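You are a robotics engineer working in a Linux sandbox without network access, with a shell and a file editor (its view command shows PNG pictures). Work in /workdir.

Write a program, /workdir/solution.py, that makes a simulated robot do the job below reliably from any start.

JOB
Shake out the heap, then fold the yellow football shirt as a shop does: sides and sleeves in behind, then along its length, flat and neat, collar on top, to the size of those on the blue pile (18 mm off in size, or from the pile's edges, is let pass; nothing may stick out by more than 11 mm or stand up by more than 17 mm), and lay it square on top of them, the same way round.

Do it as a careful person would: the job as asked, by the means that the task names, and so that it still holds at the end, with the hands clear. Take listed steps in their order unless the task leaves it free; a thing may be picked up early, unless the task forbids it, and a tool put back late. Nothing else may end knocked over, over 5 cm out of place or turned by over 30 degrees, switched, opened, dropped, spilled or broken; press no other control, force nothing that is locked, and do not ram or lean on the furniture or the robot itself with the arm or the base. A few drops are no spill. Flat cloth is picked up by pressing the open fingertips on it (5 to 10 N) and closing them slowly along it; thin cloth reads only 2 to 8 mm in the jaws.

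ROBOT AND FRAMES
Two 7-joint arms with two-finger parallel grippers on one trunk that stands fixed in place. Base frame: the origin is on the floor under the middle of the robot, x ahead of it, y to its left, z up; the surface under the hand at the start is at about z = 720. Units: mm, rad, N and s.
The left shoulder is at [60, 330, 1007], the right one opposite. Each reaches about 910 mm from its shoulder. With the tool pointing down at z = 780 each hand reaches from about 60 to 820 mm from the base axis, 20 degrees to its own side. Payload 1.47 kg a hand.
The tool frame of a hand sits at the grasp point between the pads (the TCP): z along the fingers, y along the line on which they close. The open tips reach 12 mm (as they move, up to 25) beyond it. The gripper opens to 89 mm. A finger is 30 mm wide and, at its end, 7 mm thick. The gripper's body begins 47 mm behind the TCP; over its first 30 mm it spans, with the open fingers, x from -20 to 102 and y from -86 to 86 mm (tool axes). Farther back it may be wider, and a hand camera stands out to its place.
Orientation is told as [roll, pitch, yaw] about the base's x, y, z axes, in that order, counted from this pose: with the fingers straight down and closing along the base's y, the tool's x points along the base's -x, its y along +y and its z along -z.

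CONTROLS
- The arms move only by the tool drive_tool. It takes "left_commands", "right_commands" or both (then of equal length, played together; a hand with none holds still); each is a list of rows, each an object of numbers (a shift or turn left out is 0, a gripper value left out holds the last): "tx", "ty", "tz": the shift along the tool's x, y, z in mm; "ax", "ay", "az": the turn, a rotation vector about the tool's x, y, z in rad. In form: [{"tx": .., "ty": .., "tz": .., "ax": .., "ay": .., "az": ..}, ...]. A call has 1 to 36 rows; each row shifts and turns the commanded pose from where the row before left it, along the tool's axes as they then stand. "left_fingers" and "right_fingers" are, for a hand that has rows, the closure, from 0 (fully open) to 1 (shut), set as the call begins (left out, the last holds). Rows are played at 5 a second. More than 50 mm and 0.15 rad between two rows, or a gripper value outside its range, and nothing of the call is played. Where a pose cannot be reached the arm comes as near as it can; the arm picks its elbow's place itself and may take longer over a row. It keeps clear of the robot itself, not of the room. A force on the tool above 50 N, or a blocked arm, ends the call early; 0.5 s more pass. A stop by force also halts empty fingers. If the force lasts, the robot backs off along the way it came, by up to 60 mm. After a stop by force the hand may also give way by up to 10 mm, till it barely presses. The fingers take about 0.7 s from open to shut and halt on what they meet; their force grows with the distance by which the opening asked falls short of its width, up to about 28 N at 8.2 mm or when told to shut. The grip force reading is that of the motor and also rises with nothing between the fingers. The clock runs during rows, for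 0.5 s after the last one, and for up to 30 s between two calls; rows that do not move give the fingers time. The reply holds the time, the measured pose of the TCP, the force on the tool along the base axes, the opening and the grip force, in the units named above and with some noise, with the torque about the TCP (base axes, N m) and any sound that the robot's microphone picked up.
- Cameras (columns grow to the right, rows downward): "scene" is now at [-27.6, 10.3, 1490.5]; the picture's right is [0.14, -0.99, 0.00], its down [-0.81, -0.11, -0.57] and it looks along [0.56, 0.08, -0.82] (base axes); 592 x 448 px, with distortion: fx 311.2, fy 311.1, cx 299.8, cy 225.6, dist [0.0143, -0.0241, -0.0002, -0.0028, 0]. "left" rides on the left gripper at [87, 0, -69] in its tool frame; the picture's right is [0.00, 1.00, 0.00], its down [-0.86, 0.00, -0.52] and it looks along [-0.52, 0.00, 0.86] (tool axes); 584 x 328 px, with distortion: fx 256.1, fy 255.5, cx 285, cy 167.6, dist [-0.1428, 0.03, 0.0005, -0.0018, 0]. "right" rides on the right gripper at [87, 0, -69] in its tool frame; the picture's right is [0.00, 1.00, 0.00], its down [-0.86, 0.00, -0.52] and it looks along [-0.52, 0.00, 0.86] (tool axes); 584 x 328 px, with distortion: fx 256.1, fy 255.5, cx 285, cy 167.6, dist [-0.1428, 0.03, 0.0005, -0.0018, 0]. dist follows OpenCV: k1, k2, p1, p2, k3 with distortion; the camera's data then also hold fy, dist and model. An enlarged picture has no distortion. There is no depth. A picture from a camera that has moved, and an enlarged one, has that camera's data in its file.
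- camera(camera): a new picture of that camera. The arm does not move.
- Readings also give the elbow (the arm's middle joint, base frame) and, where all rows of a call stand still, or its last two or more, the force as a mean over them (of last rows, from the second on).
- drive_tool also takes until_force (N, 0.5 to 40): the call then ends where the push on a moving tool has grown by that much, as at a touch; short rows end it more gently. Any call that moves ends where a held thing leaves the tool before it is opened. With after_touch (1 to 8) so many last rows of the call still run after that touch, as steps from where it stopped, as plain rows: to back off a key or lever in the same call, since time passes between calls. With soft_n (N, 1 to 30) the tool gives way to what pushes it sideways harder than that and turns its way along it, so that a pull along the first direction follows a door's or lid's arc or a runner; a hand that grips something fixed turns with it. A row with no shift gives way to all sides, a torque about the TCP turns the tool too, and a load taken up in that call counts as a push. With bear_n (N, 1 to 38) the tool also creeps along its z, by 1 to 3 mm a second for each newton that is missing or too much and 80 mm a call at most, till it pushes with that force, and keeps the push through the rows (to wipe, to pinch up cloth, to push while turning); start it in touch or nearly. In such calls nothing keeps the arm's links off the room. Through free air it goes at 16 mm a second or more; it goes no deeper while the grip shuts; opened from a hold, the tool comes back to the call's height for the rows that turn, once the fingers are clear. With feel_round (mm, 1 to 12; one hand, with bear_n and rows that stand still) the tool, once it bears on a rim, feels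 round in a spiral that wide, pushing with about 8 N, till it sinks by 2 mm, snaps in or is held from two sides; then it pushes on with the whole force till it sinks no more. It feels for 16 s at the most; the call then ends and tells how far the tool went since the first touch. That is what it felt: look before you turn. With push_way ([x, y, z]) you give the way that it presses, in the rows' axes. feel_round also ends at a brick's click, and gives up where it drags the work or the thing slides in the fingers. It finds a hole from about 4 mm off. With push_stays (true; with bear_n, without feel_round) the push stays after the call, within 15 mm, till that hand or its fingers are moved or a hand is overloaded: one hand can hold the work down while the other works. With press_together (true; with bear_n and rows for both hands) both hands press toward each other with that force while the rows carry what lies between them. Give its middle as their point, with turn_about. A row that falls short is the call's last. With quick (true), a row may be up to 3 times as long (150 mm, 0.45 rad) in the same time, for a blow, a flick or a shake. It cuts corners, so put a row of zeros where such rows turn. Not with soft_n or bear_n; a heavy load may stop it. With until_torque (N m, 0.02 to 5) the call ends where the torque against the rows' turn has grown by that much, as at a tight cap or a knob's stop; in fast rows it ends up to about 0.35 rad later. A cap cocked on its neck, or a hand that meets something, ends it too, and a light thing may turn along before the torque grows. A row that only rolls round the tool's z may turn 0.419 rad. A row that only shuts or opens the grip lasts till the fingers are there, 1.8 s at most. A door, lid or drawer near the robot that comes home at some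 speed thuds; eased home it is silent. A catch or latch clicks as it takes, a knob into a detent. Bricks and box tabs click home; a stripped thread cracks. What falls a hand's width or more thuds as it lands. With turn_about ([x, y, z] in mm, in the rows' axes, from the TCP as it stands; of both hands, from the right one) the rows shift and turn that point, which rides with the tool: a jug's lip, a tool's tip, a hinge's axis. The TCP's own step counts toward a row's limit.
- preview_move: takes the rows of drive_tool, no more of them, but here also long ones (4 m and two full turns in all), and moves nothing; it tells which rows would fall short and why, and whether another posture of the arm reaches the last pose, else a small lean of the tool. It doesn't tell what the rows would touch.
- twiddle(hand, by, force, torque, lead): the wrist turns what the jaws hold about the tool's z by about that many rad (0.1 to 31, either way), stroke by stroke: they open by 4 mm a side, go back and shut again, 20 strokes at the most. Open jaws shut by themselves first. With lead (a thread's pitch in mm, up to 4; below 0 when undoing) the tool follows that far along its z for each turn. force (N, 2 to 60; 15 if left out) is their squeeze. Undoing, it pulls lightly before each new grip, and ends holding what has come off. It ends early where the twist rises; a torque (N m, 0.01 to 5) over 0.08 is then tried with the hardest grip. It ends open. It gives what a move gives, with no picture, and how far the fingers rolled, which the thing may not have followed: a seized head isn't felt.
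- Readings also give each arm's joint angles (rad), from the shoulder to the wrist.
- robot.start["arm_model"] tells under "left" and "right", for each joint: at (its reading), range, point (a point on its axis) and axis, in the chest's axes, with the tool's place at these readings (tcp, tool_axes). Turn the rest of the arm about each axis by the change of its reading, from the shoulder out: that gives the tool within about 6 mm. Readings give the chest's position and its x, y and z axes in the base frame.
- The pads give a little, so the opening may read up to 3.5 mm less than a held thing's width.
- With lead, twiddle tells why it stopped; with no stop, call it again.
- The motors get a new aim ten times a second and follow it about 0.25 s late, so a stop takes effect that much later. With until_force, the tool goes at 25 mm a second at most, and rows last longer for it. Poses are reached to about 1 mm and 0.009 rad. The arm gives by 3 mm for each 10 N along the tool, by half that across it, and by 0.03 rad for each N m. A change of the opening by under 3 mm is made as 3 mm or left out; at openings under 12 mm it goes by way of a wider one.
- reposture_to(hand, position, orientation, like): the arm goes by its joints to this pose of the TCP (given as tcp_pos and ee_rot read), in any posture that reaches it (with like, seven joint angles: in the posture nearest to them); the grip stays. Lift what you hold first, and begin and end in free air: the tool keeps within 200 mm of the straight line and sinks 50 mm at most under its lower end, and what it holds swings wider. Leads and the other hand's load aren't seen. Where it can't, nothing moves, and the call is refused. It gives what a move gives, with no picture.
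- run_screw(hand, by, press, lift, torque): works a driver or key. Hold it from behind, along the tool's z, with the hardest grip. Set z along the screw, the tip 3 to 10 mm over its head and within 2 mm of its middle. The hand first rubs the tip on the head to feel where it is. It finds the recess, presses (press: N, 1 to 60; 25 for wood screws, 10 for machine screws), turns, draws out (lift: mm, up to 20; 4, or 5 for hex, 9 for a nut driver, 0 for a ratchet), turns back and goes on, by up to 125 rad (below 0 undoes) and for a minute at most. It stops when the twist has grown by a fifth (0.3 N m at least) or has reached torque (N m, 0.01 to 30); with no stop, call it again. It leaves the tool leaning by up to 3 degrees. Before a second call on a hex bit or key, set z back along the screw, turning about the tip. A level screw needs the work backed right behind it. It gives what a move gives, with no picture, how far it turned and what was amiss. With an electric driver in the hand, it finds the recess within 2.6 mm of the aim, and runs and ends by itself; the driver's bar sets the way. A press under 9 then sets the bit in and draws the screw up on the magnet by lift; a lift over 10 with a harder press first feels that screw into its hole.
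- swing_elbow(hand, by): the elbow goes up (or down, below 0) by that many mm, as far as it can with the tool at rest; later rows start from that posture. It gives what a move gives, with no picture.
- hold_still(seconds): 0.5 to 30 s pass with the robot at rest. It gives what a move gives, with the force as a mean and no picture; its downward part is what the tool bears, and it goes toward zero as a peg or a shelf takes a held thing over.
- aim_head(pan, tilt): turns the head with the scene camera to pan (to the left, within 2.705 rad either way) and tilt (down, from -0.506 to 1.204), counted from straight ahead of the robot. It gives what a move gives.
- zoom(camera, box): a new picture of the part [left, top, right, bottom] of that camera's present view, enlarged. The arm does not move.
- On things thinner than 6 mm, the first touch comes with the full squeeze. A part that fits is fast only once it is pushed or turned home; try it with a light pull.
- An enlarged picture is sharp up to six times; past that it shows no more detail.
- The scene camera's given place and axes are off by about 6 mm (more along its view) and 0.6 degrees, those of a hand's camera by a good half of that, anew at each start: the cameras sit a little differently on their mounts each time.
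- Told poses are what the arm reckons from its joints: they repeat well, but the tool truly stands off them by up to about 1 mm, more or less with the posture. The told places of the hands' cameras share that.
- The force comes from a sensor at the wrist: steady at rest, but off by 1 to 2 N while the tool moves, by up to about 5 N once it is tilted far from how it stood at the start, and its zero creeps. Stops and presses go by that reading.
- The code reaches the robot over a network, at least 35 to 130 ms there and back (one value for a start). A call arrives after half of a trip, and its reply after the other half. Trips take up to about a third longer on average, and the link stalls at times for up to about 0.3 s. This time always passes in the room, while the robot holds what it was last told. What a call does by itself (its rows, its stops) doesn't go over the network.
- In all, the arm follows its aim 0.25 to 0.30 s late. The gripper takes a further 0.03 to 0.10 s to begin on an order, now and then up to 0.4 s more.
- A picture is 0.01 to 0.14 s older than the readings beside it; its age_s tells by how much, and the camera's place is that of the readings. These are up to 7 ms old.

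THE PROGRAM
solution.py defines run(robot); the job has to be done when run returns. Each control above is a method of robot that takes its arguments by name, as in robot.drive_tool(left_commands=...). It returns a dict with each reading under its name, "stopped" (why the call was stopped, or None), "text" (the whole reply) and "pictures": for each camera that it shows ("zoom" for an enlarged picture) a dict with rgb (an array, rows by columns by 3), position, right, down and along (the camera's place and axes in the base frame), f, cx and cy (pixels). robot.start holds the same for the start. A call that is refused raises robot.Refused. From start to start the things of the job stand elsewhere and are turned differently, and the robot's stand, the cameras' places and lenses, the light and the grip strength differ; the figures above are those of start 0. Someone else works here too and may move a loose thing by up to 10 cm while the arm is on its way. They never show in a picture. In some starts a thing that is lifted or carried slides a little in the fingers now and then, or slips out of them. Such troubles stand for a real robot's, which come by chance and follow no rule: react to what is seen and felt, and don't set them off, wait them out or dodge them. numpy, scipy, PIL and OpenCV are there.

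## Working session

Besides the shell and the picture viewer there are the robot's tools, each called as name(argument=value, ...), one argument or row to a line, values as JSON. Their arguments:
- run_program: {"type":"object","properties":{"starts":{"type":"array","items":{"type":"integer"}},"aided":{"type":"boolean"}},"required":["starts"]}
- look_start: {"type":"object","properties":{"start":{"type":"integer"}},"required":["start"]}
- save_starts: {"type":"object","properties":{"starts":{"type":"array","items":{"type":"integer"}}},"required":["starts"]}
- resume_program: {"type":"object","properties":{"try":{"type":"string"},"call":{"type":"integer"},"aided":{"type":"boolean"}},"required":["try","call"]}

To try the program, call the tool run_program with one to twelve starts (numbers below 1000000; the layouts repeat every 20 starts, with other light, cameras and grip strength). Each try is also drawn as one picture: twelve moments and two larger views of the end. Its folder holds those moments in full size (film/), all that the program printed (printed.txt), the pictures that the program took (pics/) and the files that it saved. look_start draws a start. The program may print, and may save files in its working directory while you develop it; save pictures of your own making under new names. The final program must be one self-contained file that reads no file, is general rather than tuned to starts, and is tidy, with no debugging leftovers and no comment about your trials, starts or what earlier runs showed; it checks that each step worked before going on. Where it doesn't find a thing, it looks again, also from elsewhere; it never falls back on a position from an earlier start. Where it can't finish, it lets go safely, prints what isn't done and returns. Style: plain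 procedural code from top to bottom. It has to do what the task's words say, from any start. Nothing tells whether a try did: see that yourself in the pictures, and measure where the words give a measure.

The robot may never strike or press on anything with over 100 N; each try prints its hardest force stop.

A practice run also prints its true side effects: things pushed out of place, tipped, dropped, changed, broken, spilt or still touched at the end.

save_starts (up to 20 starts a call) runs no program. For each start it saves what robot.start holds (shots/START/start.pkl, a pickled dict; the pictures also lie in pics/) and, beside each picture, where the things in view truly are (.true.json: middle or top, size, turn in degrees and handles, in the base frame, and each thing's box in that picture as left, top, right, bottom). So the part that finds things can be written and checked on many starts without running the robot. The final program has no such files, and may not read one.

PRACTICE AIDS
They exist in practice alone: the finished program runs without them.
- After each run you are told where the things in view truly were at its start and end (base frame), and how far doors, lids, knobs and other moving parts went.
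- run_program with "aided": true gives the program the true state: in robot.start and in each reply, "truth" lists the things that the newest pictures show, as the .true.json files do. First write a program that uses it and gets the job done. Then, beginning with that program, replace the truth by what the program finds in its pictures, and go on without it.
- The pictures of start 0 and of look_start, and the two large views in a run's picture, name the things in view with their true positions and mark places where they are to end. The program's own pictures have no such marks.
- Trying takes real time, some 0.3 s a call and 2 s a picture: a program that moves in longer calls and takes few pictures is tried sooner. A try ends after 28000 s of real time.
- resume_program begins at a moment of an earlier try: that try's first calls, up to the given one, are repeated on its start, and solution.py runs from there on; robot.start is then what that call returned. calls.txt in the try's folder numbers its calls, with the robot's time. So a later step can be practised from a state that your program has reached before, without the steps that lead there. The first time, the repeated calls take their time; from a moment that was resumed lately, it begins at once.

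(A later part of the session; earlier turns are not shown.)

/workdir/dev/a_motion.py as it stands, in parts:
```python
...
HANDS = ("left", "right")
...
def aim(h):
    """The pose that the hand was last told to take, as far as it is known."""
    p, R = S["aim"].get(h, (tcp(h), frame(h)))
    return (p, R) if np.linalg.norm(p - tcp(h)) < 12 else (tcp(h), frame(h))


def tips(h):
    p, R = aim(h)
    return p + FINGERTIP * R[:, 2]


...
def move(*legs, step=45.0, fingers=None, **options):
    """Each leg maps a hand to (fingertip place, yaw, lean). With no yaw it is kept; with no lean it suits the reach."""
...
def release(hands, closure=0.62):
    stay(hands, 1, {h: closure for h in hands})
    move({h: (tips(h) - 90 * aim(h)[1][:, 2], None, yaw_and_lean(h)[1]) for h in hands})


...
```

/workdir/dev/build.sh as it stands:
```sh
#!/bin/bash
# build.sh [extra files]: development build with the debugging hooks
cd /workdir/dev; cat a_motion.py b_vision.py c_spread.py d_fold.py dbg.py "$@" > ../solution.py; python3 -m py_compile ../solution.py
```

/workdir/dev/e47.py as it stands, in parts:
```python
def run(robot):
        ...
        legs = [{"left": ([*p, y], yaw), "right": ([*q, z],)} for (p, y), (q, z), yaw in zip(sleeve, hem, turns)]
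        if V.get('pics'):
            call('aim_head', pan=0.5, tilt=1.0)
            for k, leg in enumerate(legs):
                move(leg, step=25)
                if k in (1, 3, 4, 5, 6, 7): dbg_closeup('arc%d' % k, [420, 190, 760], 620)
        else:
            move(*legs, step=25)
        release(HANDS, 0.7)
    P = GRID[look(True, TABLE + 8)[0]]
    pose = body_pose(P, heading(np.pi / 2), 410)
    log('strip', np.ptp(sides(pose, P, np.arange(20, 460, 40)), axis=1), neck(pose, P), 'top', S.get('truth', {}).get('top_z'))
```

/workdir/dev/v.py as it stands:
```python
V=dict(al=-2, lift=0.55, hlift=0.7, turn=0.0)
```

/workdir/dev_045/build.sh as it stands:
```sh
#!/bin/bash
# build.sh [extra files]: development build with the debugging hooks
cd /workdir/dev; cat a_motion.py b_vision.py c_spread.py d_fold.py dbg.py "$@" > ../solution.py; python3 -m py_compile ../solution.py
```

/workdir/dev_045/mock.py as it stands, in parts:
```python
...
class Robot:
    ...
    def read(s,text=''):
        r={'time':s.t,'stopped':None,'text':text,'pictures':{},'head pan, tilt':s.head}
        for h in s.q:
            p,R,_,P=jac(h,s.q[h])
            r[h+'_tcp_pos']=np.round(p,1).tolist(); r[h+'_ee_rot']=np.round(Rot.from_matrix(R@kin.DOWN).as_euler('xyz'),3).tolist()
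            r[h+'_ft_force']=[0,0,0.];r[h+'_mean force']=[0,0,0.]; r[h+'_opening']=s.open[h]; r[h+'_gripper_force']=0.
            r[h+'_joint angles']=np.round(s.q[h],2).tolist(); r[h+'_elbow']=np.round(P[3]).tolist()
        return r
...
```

resume_program(
  try="046_start42",
  call=151,
  aided=true,
)

```text
start 42: the program ran to its end; ended at 312 s after 17 calls; force stops 0; side effects: none; picture: runs/048_start42/film.png
truly, at the start (base frame, mm): yellow football shirt middle [451.0, 50.0, 755.0], its own corners (two of the hem, then the upper outer ends) [[532.0, 45.0, 722.0], [456.0, 27.0, 721.0], [434.0, 148.0, 721.0], [512.0, -23.0, 723.0]], the middle of its top edge [360.0, 103.0, 721.0], 17% lying open; folded blue shirt middle [458.0, -218.0, 751.0], turned -99.0 degrees; folded blue shirt middle [455.0, -232.0, 730.0], turned -101.0 degrees; leaflet middle [869.0, 410.0, 853.0], turned -90.0 degrees
truly, at the end (base frame, mm): yellow football shirt middle [496.0, 213.0, 727.0], its own corners (two of the hem, then the upper outer ends) [[531.0, -36.0, 731.0], [452.0, -18.0, 735.0], [530.0, 307.0, 750.0], [454.0, 334.0, 741.0]], the middle of its top edge [475.0, 424.0, 722.0], 50% lying open; folded blue shirt middle [458.0, -218.0, 751.0], turned -99.0 degrees; folded blue shirt middle [455.0, -232.0, 730.0], turned -101.0 degrees
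```

```bash
cd /workdir/dev; echo "V=dict(al=-2, lift=0.55, hlift=0.7, turn=1.0)" > v.py; ./build.sh e47.py v.py
```

```text
(no output)
```

resume_program(
  try="046_start42",
  call=151,
  aided=true,
)

```text
start 42: the program ran to its end; ended at 313 s after 17 calls; force stops 0; side effects: none; picture: runs/049_start42/film.png
truly, at the start (base frame, mm): yellow football shirt middle [451.0, 50.0, 755.0], its own corners (two of the hem, then the upper outer ends) [[532.0, 45.0, 722.0], [456.0, 27.0, 721.0], [434.0, 148.0, 721.0], [512.0, -23.0, 723.0]], the middle of its top edge [360.0, 103.0, 721.0], 17% lying open; folded blue shirt middle [458.0, -218.0, 751.0], turned -99.0 degrees; folded blue shirt middle [455.0, -232.0, 730.0], turned -101.0 degrees; leaflet middle [869.0, 410.0, 853.0], turned -90.0 degrees
truly, at the end (base frame, mm): yellow football shirt middle [498.0, 214.0, 728.0], its own corners (two of the hem, then the upper outer ends) [[529.0, -34.0, 731.0], [460.0, -33.0, 730.0], [527.0, 313.0, 754.0], [462.0, 338.0, 739.0]], the middle of its top edge [476.0, 425.0, 722.0], 49% lying open; folded blue shirt middle [458.0, -218.0, 751.0], turned -99.0 degrees; folded blue shirt middle [455.0, -232.0, 730.0], turned -101.0 degrees
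```

```bash
cd /workdir/dev; echo "V=dict(al=-2, lift=0.55, hlift=0.7, turn=0.0)" > v.py; ./build.sh e47.py v.py
```

```text
(no output)
```

resume_program(
  try="046_start42",
  call=151,
  aided=true,
)

```text
start 42: the program ran to its end; ended at 309 s after 17 calls; force stops 0; side effects: none; picture: runs/050_start42/film.png
truly, at the start (base frame, mm): yellow football shirt middle [451.0, 50.0, 755.0], its own corners (two of the hem, then the upper outer ends) [[532.0, 45.0, 722.0], [456.0, 27.0, 721.0], [434.0, 148.0, 721.0], [512.0, -23.0, 723.0]], the middle of its top edge [360.0, 103.0, 721.0], 17% lying open; folded blue shirt middle [458.0, -218.0, 751.0], turned -99.0 degrees; folded blue shirt middle [455.0, -232.0, 730.0], turned -101.0 degrees; leaflet middle [869.0, 410.0, 853.0], turned -90.0 degrees
truly, at the end (base frame, mm): yellow football shirt middle [500.0, 212.0, 728.0], its own corners (two of the hem, then the upper outer ends) [[530.0, -35.0, 731.0], [458.0, -35.0, 730.0], [530.0, 321.0, 746.0], [469.0, 338.0, 742.0]], the middle of its top edge [476.0, 425.0, 722.0], 49% lying open; folded blue shirt middle [458.0, -218.0, 751.0], turned -99.0 degrees; folded blue shirt middle [455.0, -232.0, 730.0], turned -101.0 degrees
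```

```bash
cd /workdir/dev; cat > strips.py <<'E'
import sys,glob
from PIL import Image, ImageDraw
fs=[sorted(glob.glob(d+'/m*.png'))[-1] for a in sys.argv[1:] for d in sorted(glob.glob('/workdir/runs/'+a+'*'))]
W=Image.new('RGB',(2*945,((len(fs)+1)//2)*455))
for i,f in enumerate(fs):
    im=Image.open(f).crop((660-470,820-620,660+70,820-360)).resize((945,455),Image.LANCZOS)
    ImageDraw.Draw(im).text((3,3),f,fill=(255,0,0)); W.paste(im,((i%2)*945,(i//2)*455))
W.save('/tmp/s.png')
E
grep -hE '^(fold|strip|shut|MISS)' ../runs/04[789]*/log.txt ../runs/050*/log.txt; python3 strips.py 047 048 049 050
```

```text
fold {'pics': 1} -1 tip ((-234.721), (363.562)) edge -141.213 line -55.403 -70.596 neck [ 31.47 476.99]
shut [3.6, 2.8] [([229.65, 309.49, 726.38]), ([334.07, -25.06, 721.  ])] [([-0.23,  0.33,  0.  ]), ([0., 0., 0.])]
strip [177.06 179.06 179.06 179.06 179.06 179.06 179.06 177.06 179.06 183.06 183.06] [-24.62 477.21] top 765.0
fold {'al': -2, 'lift': 0.55, 'hlift': 0.7} -1 tip ((-234.410), (363.799)) edge -141.869 line -55.411 -70.473 neck [ 31.4  476.95]
shut [3.6, 2.8] [([220.38, 303.05, 726.73]), ([333.68, -25.41, 721.  ])] [([-0.24,  0.35,  0.  ]), ([0., 0., 0.])]
strip [183.13 185.13 187.13 187.13 189.13 189.13 191.13 189.04 193.13 195.17 195.17] [-17.04 481.38] top 756.0
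fold {'al': -2, 'lift': 0.55, 'hlift': 0.7, 'turn': 1.0} -1 tip ((-234.747), (363.415)) edge -141.647 line -55.232 -70.899 neck [ 30.89 477.  ]
shut [3.2, 2.4] [([221.02, 303.25, 726.68]), ([333.52, -25.06, 721.  ])] [([-0.24,  0.35,  0.  ]), ([0., 0., 0.])]
strip [189.01 191.01 193.01 191.01 187.01 185.01 185.01 183.01 185.01 189.01 185.01] [-24.36 476.66] top 758.0
fold {'al': -2, 'lift': 0.55, 'hlift': 0.7, 'turn': 0.0} -1 tip ((-234.410), (363.799)) edge -141.869 line -55.411 -70.473 neck [ 31.4  476.95]
shut [3.2, 2.4] [([220.85, 303.74, 727.01]), ([334.26, -25.76, 721.1 ])] [([-0.24,  0.35,  0.  ]), ([0., 0., 0.])]
strip [193.06 195.06 195.06 193.06 191.06 189.06 185.06 181.06 183.06 185.06 181.06] [-27.69 477.77] top 760.0
```

View /tmp/s.png

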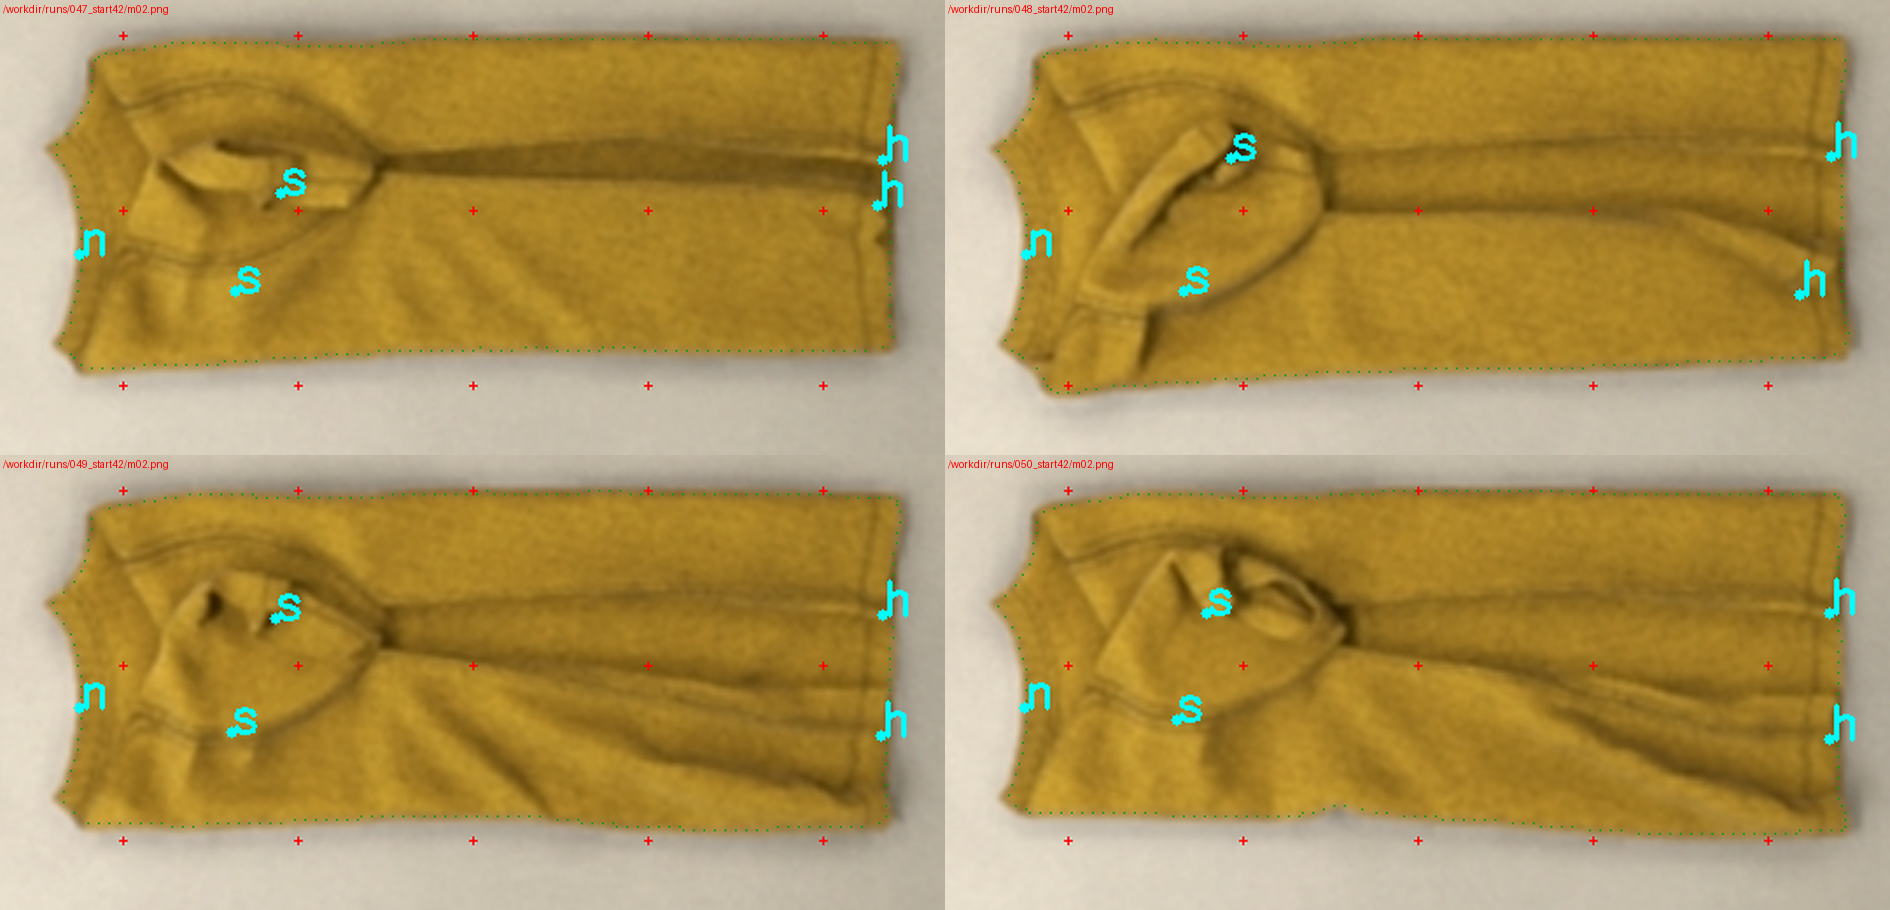

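```bash
cd /workdir/dev; echo "V=dict(al=-2, lift=0.6, hlift=0.85, turn=2.0, ws=12, wh=208)" > v.py; ./build.sh e47.py v.py
```

```text
(no output)
```

resume_program(
  try="046_start42",
  call=151,
  aided=true,
)

```text
start 42: the program ran to its end; ended at 311 s after 17 calls; force stops 0; side effects: none; picture: runs/051_start42/film.png
truly, at the start (base frame, mm): yellow football shirt middle [451.0, 50.0, 755.0], its own corners (two of the hem, then the upper outer ends) [[532.0, 45.0, 722.0], [456.0, 27.0, 721.0], [434.0, 148.0, 721.0], [512.0, -23.0, 723.0]], the middle of its top edge [360.0, 103.0, 721.0], 17% lying open; folded blue shirt middle [458.0, -218.0, 751.0], turned -99.0 degrees; folded blue shirt middle [455.0, -232.0, 730.0], turned -101.0 degrees; leaflet middle [869.0, 410.0, 853.0], turned -90.0 degrees
truly, at the end (base frame, mm): yellow football shirt middle [490.0, 214.0, 727.0], its own corners (two of the hem, then the upper outer ends) [[529.0, -35.0, 731.0], [450.0, -34.0, 737.0], [501.0, 305.0, 754.0], [455.0, 337.0, 738.0]], the middle of its top edge [475.0, 424.0, 722.0], 53% lying open; folded blue shirt middle [458.0, -218.0, 751.0], turned -99.0 degrees; folded blue shirt middle [455.0, -232.0, 730.0], turned -101.0 degrees
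```

```bash
cd /workdir/dev; echo "V=dict(al=-2, lift=0.6, hlift=0.85, turn=2.5, ws=12, wh=208, dv=-10)" > v.py; ./build.sh e47.py v.py
```

```text
(no output)
```

resume_program(
  try="046_start42",
  call=151,
  aided=true,
)

```text
start 42: the program ran to its end; ended at 312 s after 17 calls; force stops 0; side effects: none; picture: runs/052_start42/film.png
truly, at the start (base frame, mm): yellow football shirt middle [451.0, 50.0, 755.0], its own corners (two of the hem, then the upper outer ends) [[532.0, 45.0, 722.0], [456.0, 27.0, 721.0], [434.0, 148.0, 721.0], [512.0, -23.0, 723.0]], the middle of its top edge [360.0, 103.0, 721.0], 17% lying open; folded blue shirt middle [458.0, -218.0, 751.0], turned -99.0 degrees; folded blue shirt middle [455.0, -232.0, 730.0], turned -101.0 degrees; leaflet middle [869.0, 410.0, 853.0], turned -90.0 degrees
truly, at the end (base frame, mm): yellow football shirt middle [489.0, 212.0, 727.0], its own corners (two of the hem, then the upper outer ends) [[530.0, -36.0, 731.0], [455.0, -36.0, 740.0], [508.0, 292.0, 751.0], [451.0, 335.0, 736.0]], the middle of its top edge [475.0, 424.0, 722.0], 53% lying open; folded blue shirt middle [458.0, -218.0, 751.0], turned -99.0 degrees; folded blue shirt middle [455.0, -232.0, 730.0], turned -101.0 degrees
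```

```bash
cd /workdir/dev; grep -hE '^(fold|strip|shut|MISS)' ../runs/05[12]*/log.txt; python3 strips.py 051 052
```

```text
fold {'al': -2, 'lift': 0.6, 'hlift': 0.85, 'turn': 2.0, 'ws': 12, 'wh': 208} -1 tip ((-234.747), (363.415)) edge -141.647 line -66.232 -82.899 neck [ 30.89 477.  ]
shut [3.2, 2.4] [([221.02, 303.25, 726.68]), ([333.52, -25.06, 721.  ])] [([-0.24,  0.35,  0.  ]), ([0., 0., 0.])]
strip [197.06 197.06 199.06 199.06 199.06 197.06 199.06 199.06 203.03 207.06 209.03] [-15.27 478.03] top 761.0
fold {'al': -2, 'lift': 0.6, 'hlift': 0.85, 'turn': 2.5, 'ws': 12, 'wh': 208, 'dv': -10} -1 tip ((-234.747), (363.415)) edge -141.647 line -66.232 -82.899 neck [ 30.89 477.  ]
shut [3.6, 2.8] [([220.82, 303.58, 726.82]), ([333.58, -25.49, 720.9 ])] [([-0.24,  0.35,  0.  ]), ([0., 0., 0.])]
strip [199.05 201.05 205.05 205.05 205.05 205.05 203.05 203.05 205.05 209.05 207.05] [-12.54 480.  ] top 758.0
```

View /tmp/s.png

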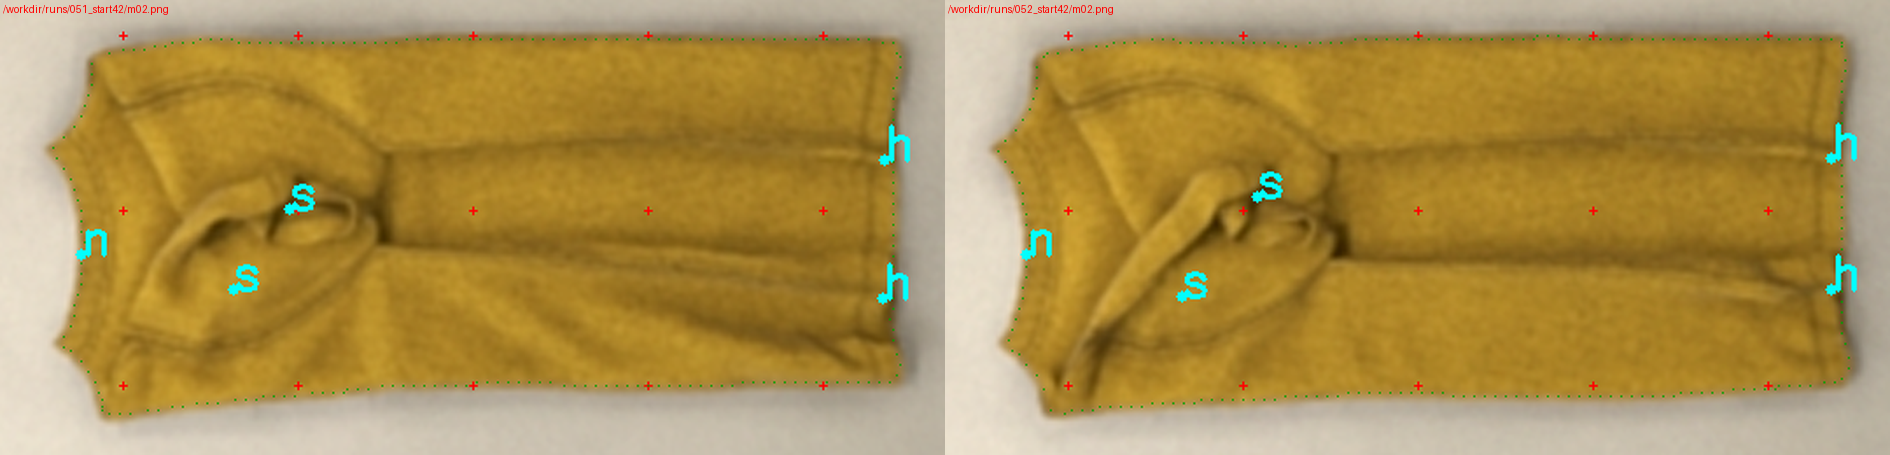

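```bash
cd /workdir/dev; python3 - <<'E'
s=open('e47.py').read()
s=s.replace('''        release(HANDS, 0.7)
''','''        if V.get('brush'):
            ahead = {h: aim(h)[1][:, 1] * np.sign(aim(h)[1][0, 1]) for h in HANDS}
            move({h: (tips(h) + 14 * ahead[h],) for h in HANDS}, step=5, fingers={h: 0.7 for h in HANDS})
            move({h: (tips(h) + V['brush'] * ahead[h] + [0, 0, V.get('bz', 0)],) for h in HANDS}, step=12)
        release(HANDS, 0.7)
''')
open('e47.py','w').write(s)
E
echo "V=dict(al=0, lift=0.6, hlift=0.85, turn=2.0, ws=14, wh=197, dv=-10, brush=30)" > v.py; ./build.sh e47.py v.py
```

```text
(no output)
```

resume_program(
  try="046_start42",
  call=151,
  aided=true,
)

```text
start 42: the program ran to its end; ended at 313 s after 19 calls; force stops 0; side effects: none; picture: runs/053_start42/film.png
truly, at the start (base frame, mm): yellow football shirt middle [451.0, 50.0, 755.0], its own corners (two of the hem, then the upper outer ends) [[532.0, 45.0, 722.0], [456.0, 27.0, 721.0], [434.0, 148.0, 721.0], [512.0, -23.0, 723.0]], the middle of its top edge [360.0, 103.0, 721.0], 17% lying open; folded blue shirt middle [458.0, -218.0, 751.0], turned -99.0 degrees; folded blue shirt middle [455.0, -232.0, 730.0], turned -101.0 degrees; leaflet middle [869.0, 410.0, 853.0], turned -90.0 degrees
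truly, at the end (base frame, mm): yellow football shirt middle [488.0, 213.0, 727.0], its own corners (two of the hem, then the upper outer ends) [[532.0, -36.0, 731.0], [466.0, -34.0, 730.0], [515.0, 316.0, 746.0], [449.0, 336.0, 736.0]], the middle of its top edge [475.0, 424.0, 722.0], 54% lying open; folded blue shirt middle [458.0, -218.0, 751.0], turned -99.0 degrees; folded blue shirt middle [455.0, -232.0, 730.0], turned -101.0 degrees
```

```bash
cd /workdir/dev; echo "V=dict(al=0, lift=0.6, hlift=0.85, turn=2.0, ws=14, wh=197, dv=-10, brush=40, h=30, bz=-10)" > v.py; ./build.sh e47.py v.py
```

```text
(no output)
```

resume_program(
  try="046_start42",
  call=151,
  aided=true,
)

```text
start 42: the program ran to its end; ended at 314 s after 19 calls; force stops 0; side effects: none; picture: runs/054_start42/film.png
truly, at the start (base frame, mm): yellow football shirt middle [451.0, 50.0, 755.0], its own corners (two of the hem, then the upper outer ends) [[532.0, 45.0, 722.0], [456.0, 27.0, 721.0], [434.0, 148.0, 721.0], [512.0, -23.0, 723.0]], the middle of its top edge [360.0, 103.0, 721.0], 17% lying open; folded blue shirt middle [458.0, -218.0, 751.0], turned -99.0 degrees; folded blue shirt middle [455.0, -232.0, 730.0], turned -101.0 degrees; leaflet middle [869.0, 410.0, 853.0], turned -90.0 degrees
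truly, at the end (base frame, mm): yellow football shirt middle [503.0, 215.0, 727.0], its own corners (two of the hem, then the upper outer ends) [[565.0, -30.0, 731.0], [529.0, -26.0, 743.0], [545.0, 343.0, 748.0], [452.0, 336.0, 737.0]], the middle of its top edge [474.0, 424.0, 722.0], 50% lying open; folded blue shirt middle [458.0, -218.0, 751.0], turned -99.0 degrees; folded blue shirt middle [455.0, -232.0, 730.0], turned -101.0 degrees
```

```bash
cd /workdir/dev; grep -hE '^(fold|strip|shut|MISS)' ../runs/05[34]*/log.txt; python3 strips.py 053 054
```

```text
fold {'al': 0, 'lift': 0.6, 'hlift': 0.85, 'turn': 2.0, 'ws': 14, 'wh': 197, 'dv': -10, 'brush': 30} -1 tip ((-234.747), (363.415)) edge -141.647 line -55.232 -84.899 neck [ 30.89 477.  ]
shut [3.6, 2.4] [([222.56, 304.48, 726.83]), ([333.48, -25.16, 720.9 ])] [([-0.24,  0.35,  0.  ]), ([0., 0., 0.])]
strip [203.1  205.1  207.1  207.1  209.1  209.1  211.07 209.1  211.1  215.1  211.1 ] [ -9.19 479.61] top 759.0
fold {'al': 0, 'lift': 0.6, 'hlift': 0.85, 'turn': 2.0, 'ws': 14, 'wh': 197, 'dv': -10, 'brush': 40, 'h': 30, 'bz': -10} -1 tip ((-234.747), (363.415)) edge -141.647 line -55.232 -84.899 neck [ 30.89 477.  ]
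shut [3.6, 2.8] [([222.46, 304.53, 726.65]), ([333.46, -25.49, 720.9 ])] [([-0.24,  0.35,  0.  ]), ([0., 0., 0.])]
strip [180.35 180.84 184.57 188.3  188.78 191.   194.73 192.99 198.95 204.9  202.92] [ -0.79 480.99] top 751.0
```

View /tmp/s.png

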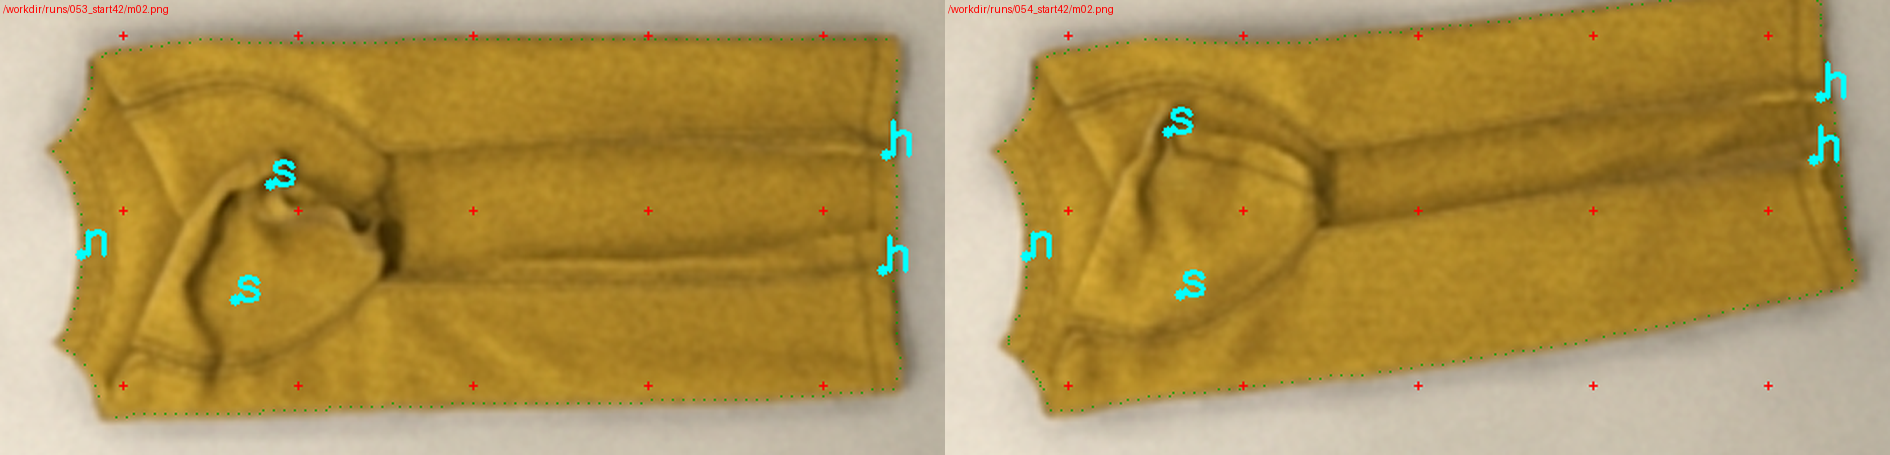

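```bash
cd /workdir/dev; ls -la; cat build.sh; cat a_motion.py
```

```text
total 224
drwxr-xr-x 3 agent agent  4096 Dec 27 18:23 .
drwxr-xr-x 9 agent agent  4096 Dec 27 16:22 ..
-rw-r--r-- 1 agent agent 10381 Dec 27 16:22 a_motion.py
-rw-r--r-- 1 agent agent  9978 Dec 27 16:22 b_vision.py
-rw-r--r-- 1 agent agent  2323 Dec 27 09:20 back.py
-rw-r--r-- 1 agent agent  6194 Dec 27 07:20 base.py
-rwxr-xr-x 1 agent agent   215 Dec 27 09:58 build.sh
-rw-r--r-- 1 agent agent  8827 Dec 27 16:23 c_spread.py
-rw-r--r-- 1 agent agent   710 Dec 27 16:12 crops.py
-rw-r--r-- 1 agent agent  7434 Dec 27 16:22 d_fold.py
-rw-r--r-- 1 agent agent  4500 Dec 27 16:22 dbg.py
-rw-r--r-- 1 agent agent  2036 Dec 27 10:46 e20.py
-rw-r--r-- 1 agent agent  2510 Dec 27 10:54 e21.py
-rw-r--r-- 1 agent agent  2411 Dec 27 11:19 e22.py
-rw-r--r-- 1 agent agent  2290 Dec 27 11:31 e23.py
-rw-r--r-- 1 agent agent  1001 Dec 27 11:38 e24.py
-rw-r--r-- 1 agent agent  1941 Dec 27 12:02 e25.py
-rw-r--r-- 1 agent agent  1490 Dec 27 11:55 e26.py
-rw-r--r-- 1 agent agent    34 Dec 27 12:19 e37.py
-rw-r--r-- 1 agent agent   325 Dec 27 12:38 e38.py
-rw-r--r-- 1 agent agent  2754 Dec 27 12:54 e39.py
-rw-r--r-- 1 agent agent  1537 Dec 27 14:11 e41.py
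-rw-r--r-- 1 agent agent   284 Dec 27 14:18 e42.py
-rw-r--r-- 1 agent agent   912 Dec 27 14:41 e43.py
-rw-r--r-- 1 agent agent   900 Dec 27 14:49 e44.py
-rw-r--r-- 1 agent agent  2391 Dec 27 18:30 e47.py
-rw-r--r-- 1 agent agent  4078 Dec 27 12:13 fit_dev.py
-rw-r--r-- 1 agent agent   605 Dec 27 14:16 flatq.py
-rw-r--r-- 1 agent agent  4247 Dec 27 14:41 judge.py
-rw-r--r-- 1 agent agent  1476 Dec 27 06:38 kin.py
-rw-r--r-- 1 agent agent    31 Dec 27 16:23 lim.py
-rw-r--r-- 1 agent agent  5770 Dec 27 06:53 mock.py
-rw-r--r-- 1 agent agent   750 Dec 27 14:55 mockall.py
drwxr-xr-x 2 agent agent  4096 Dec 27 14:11 old
-rwxr-xr-x 1 agent agent   981 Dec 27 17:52 ov.sh
-rw-r--r-- 1 agent agent   815 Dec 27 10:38 pinches.py
-rw-r--r-- 1 agent agent  3811 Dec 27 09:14 prim.py
-rw-r--r-- 1 agent agent   909 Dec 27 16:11 pulls.py
-rw-r--r-- 1 agent agent   683 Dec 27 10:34 rows.py
-rw-r--r-- 1 agent agent   659 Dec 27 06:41 sheet.py
-rwxr-xr-x 1 agent agent   195 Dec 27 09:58 show.sh
-rw-r--r-- 1 agent agent   437 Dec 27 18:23 strips.py
-rw-r--r-- 1 agent agent   813 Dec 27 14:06 swivel.py
-rw-r--r-- 1 agent agent  1596 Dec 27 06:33 util.py
-rw-r--r-- 1 agent agent    92 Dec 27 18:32 v.py
#!/bin/bash
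# build.sh [extra files]: development build with the debugging hooks
cd /workdir/dev; cat a_motion.py b_vision.py c_spread.py d_fold.py dbg.py "$@" > ../solution.py; python3 -m py_compile ../solution.py
"""Shakes out a yellow shirt, folds it as a shop does and lays it on the blue pile."""
import cv2
import numpy as np
from scipy import ndimage
from scipy.spatial.transform import Rotation as Rot

HANDS = ("left", "right")
SIDE = {"left": 1, "right": -1}
SHOULDER = {h: np.array([60.0, 330.0 * SIDE[h], 1007.0]) for h in HANDS}
DOWN = np.diag([-1.0, 1.0, -1.0])
FINGERTIP, HAND_LENGTH = 26.0, 273.0
WRIST_LIMIT = -440.0
TABLE, PILE_TOP = 720.0, 761.0
PILE_SIZE = (215.0, 244.0)
# The flat shirt: offset from its middle line, and distance from the hem.
HEM, SLEEVE, COLLAR = (167, 0), (260, 355), (57, 474)
HALF = np.array([(0, 0), HEM, (170, 283), (210, 268), SLEEVE, (152, 424), COLLAR, (0, 457)], float)
OUTLINE = np.vstack([HALF, HALF[-2:0:-1] * [-1, 1]])
# Where each hand waits: fingertip place, yaw, lean and the arm's joint angles.
PARKED = {"left": (np.array([479, 270, 1306]), np.pi, [0, -0.35, 0], [0.2, -0.2, 0, 1.26, -0.08, 1.72, 0.18]),
          "right": (np.array([380, -230, 1060]), -np.pi / 2, [0, 0, 0], [0.3, -0.49, 0, 2.15, 0, 1.47, -1.3])}
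CAMERAS_LEFT = {"left": 1.5 * np.pi, "right": -np.pi / 2}
CAMERAS_INWARD = {"left": np.pi / 2, "right": -np.pi / 2}
S = {}


# ---------------------------------------------------------------- moving

def unit(v):
    v = np.asarray(v, float)
    return v / max(np.linalg.norm(v), 1e-9)


def heading(angle):
    return np.array([np.cos(angle), np.sin(angle)])


def bearing(v):
    return np.arctan2(v[1], v[0])


def across(a):
    return np.array([a[1], -a[0]])


def call(name, **args):
    reply = getattr(S["robot"], name)(**args)
    if "left_tcp_pos" in reply:
        S["last"] = reply
    dbg_call(name, args, reply)  #DBG
    return reply


def tcp(h):
    return np.array(S["last"][h + "_tcp_pos"], float)


def frame(h):
    return Rot.from_euler("xyz", S["last"][h + "_ee_rot"]).as_matrix() @ DOWN


def aim(h):
    """The pose that the hand was last told to take, as far as it is known."""
    p, R = S["aim"].get(h, (tcp(h), frame(h)))
    return (p, R) if np.linalg.norm(p - tcp(h)) < 12 else (tcp(h), frame(h))


def tips(h):
    p, R = aim(h)
    return p + FINGERTIP * R[:, 2]


def tool(yaw, lean=(0, 0, 0)):
    return (Rot.from_rotvec(lean) * Rot.from_euler("z", yaw)).as_matrix() @ DOWN


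def split(R, near):
    """An orientation as a yaw, near the given one, and a lean, which is a rotation vector."""
    hinge = np.cross([0, 0, -1.0], R[:, 2])
    lean = unit(hinge) * np.arctan2(np.linalg.norm(hinge), -R[2, 2])
    yaw = bearing((Rot.from_rotvec(-lean).as_matrix() @ R @ DOWN)[:, 0])
    return near + (yaw - near + np.pi) % (2 * np.pi) - np.pi, lean


def yaw_and_lean(h):
    return split(aim(h)[1], SIDE[h] * (S["last"][h + "_joint angles"][6] + 2.7))


def wrist_toward(way):
    """The lean that moves the wrist that way, by an angle equal to the vector's length."""
    return np.array([-way[1], way[0], 0.0])


def lean_for(h, tip, hinge=None, base=(0, 0, 0)):
    """The least lean (about the hinge, if given) beyond the base with which the fingertips reach the point."""
    over = -SIDE[h] * tip[1]
    crowded = np.clip((440 - tip[0]) / 180, 0, 1) * np.clip((over - 40) / 140, 0, 1)
    out = unit((tip - SHOULDER[h])[:2] - [550 * crowded, 0])
    hinge = across(out) if hinge is None else hinge * (1 if hinge @ across(out) >= 0 else -1)
    wanted = crowded * np.clip((over - 70) / 420, 0, 0.8) * (hinge @ across(out))
    angles = np.arange(-30, 75) * 0.02
    leans = np.outer(angles, [*hinge, 0]) + base
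    z = Rot.from_rotvec(leans).apply([0, 0, -1.0])
    wrist = tip - HAND_LENGTH * z - SHOULDER[h]
    along = (wrist * z).sum(1)
    reach = np.hypot(along, np.linalg.norm(wrist - along[:, None] * z, axis=1) - 76)
    return leans[np.argmin(np.maximum(np.abs(reach - 407) - 222, 0) + 10 * np.abs(angles - wanted))]


def play(paths, fingers=None, **options):
    """Drives the hands along equally long lists of poses, one row for each pose."""
    for i in range(0, len(next(iter(paths.values()))), 36):
        args = {h + "_fingers": float(closure) for h, closure in (fingers or {}).items()}
        for h, path in paths.items():
            p, R = aim(h)
            args[h + "_commands"] = []
            for q, Q in path[i:i + 36]:
                row = (*(R.T @ (q - p)), *Rot.from_matrix(R.T @ Q).as_rotvec())
                args[h + "_commands"].append(dict(zip(("tx", "ty", "tz", "ax", "ay", "az"), map(float, row))))
                p, R = q, Q
        reply = call("drive_tool", **args, **options)
        arrived = not reply["stopped"]
        for h, path in paths.items():
            S["aim"][h] = path[i:i + 36][-1]
            arrived = arrived and ("bear_n" in options or np.linalg.norm(tcp(h) - S["aim"][h][0]) < 35)
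            if reply["stopped"] or "bear_n" in options or "out of reach" in reply["text"]:
                del S["aim"][h]
        if not arrived:
            return False
    return True


def move(*legs, step=45.0, fingers=None, **options):
    """Each leg maps a hand to (fingertip place, yaw, lean). With no yaw it is kept; with no lean it suits the reach."""
    quick = step > 45
    now = {h: (tips(h), *yaw_and_lean(h)) for leg in legs for h in leg}
    paths = {h: [] for h in now}
    for leg in legs:
        goal, rows = dict(now), 1
        for h, given in leg.items():
            p, yaw, lean = (*given, None, None)[:3]
            p = np.array(p, float)
            goal[h] = (p, now[h][1] if yaw is None else yaw, lean_for(h, p) if lean is None else np.array(lean, float))
            shift, turn, tilt = (np.linalg.norm(b - a) for a, b in zip(now[h], goal[h]))
            rows = max(rows, int(np.ceil(max(shift / step, (turn + tilt) / (0.3 if quick else 0.13)) - 1e-6)))
        for h in now:
            for k in range(1, rows + 1):
                p, yaw, lean = (a + (b - a) * k / rows for a, b in zip(now[h], goal[h]))
                R = tool(yaw, lean)
                paths[h].append((p - FINGERTIP * R[:, 2], R))
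        now = goal
    return play(paths, fingers, **({"quick": True} if quick else {}), **options)


def stay(hands, rows=1, fingers=None, **options):
    return play({h: [aim(h)] * rows for h in hands}, fingers, **options)


def shifted(hands, shift):
    return {h: (tips(h) + shift,) for h in hands}


def pair(middle, z, width, angle, yaws=CAMERAS_LEFT):
    """Both hands on a level line; at angle 0 it runs along y, and the hands turn with it.

    Hands that are close together lean apart, and both lean away from the wall."""
    outward = {h: SIDE[h] * heading(angle + np.pi / 2) for h in HANDS}
    places = {h: np.array([*(middle + width / 2 * outward[h]), z]) for h in HANDS}
    ways = {h: max(190 - width, 0) / 400 * outward[h] for h in HANDS}
    off_wall = [0, max((WRIST_LIMIT - places["right"][1]) / HAND_LENGTH - ways["right"][1], 0)]
    return {h: (places[h], yaws[h] + angle, lean_for(h, places[h], base=wrist_toward(ways[h] + off_wall))) for h in HANDS}


def jaw_yaw(way, near):
    """The yaw nearest to the given one at which the jaws close along that way."""
    return near + (bearing(way) - near) % np.pi - np.pi / 2


def holds(hands):
    return all(1.0 < S["last"][h + "_opening"] < 25 for h in hands)


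def pinch(spots, closure=0.62, z=TABLE, tilt=(0, 0)):
    """Presses the open fingertips on the cloth at each hand's (place, yaw), shuts them along it and tries the hold.

    A tilt moves the wrists that way, so that the finger on that side stands lower."""
    middle = np.mean([p for p, _ in spots.values()], 0)

    def above(height):
        goals = {}
        for h, (p, yaw) in spots.items():
            apart = max(95 - np.linalg.norm(p - middle), 0) / 200 * unit(p - middle)
            lean = lean_for(h, np.array([*p, z + height]), heading(yaw + np.pi / 2), wrist_toward(apart + tilt))
            goals[h] = ([*p, z + height + 20 * np.sin(np.linalg.norm(lean))], yaw, lean)
        return goals

    if move(above(140), above(60), step=110, fingers={h: closure for h in spots}) and move(above(9), step=26):
        stay(spots, 4, bear_n=6)
        stay(spots, 2, {h: 1 for h in spots}, bear_n=6)
        log('shut', [S["last"][h + "_opening"] for h in spots], [tips(h) for h in spots], [above(9)[h][2] for h in spots])  #DBG
        if holds(spots) and move({h: (tips(h) + [0, 0, 22], *above(9)[h][1:]) for h in spots}) and holds(spots):
            return True
    log('MISSED', [S["last"][h + "_opening"] for h in spots])  #DBG
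    release(spots, closure)
    return False


def release(hands, closure=0.62):
    stay(hands, 1, {h: closure for h in hands})
    move({h: (tips(h) - 90 * aim(h)[1][:, 2], None, yaw_and_lean(h)[1]) for h in hands})


def put_down():
    """Lowers whatever the hands still hold onto the table, and lets go of it."""
    log('PUT DOWN', [S["last"][h + "_opening"] for h in HANDS], [tips(h) for h in HANDS])  #DBG
    if any(holds([h]) and tips(h)[2] > 860 for h in HANDS):
        yaws = {h: yaw_and_lean(h)[0] for h in HANDS}
        width = np.clip(np.linalg.norm(tips("left") - tips("right")), 180, 300)
        move({h: ([*tips(h)[:2], max(tips(h)[2], 1200)],) for h in HANDS},
             *(pair([470, 200], z, width, 0, yaws) for z in (1200, 800)))
    release(HANDS)


def park():
    """Takes the hands up and out of the way, with the elbows upright; from there the left camera sees the table."""
    if any(tips(h)[2] < 835 for h in HANDS):
        move({h: ([*tips(h)[:2], max(tips(h)[2], 840)], *yaw_and_lean(h)) for h in HANDS})
    for h in sorted(HANDS, key=lambda h: SIDE[h] * tips(h)[1]):
        place, yaw, lean, joints = PARKED[h]
        R = tool(yaw, lean)
        pose = {"position": list(place - FINGERTIP * R[:, 2]), "orientation": list(Rot.from_matrix(R @ DOWN).as_euler("xyz"))}
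        for _ in range(2):
            try:
                call("reposture_to", hand=h, like=joints, **pose)
                S["aim"].pop(h, None)
                break
            except S["robot"].Refused as why:
                log('REFUSED', why)  #DBG
                move({h: ((tips(h) + place) / 2, yaw)}, step=110)
        else:
            move({h: (place, yaw, lean)}, step=110)


def pull():
    """How hard the cloth draws the two hands toward each other."""
    force = np.subtract(S["last"]["right_ft_force"], S["last"]["left_ft_force"])
    return force @ unit(tips("left") - tips("right"))
```

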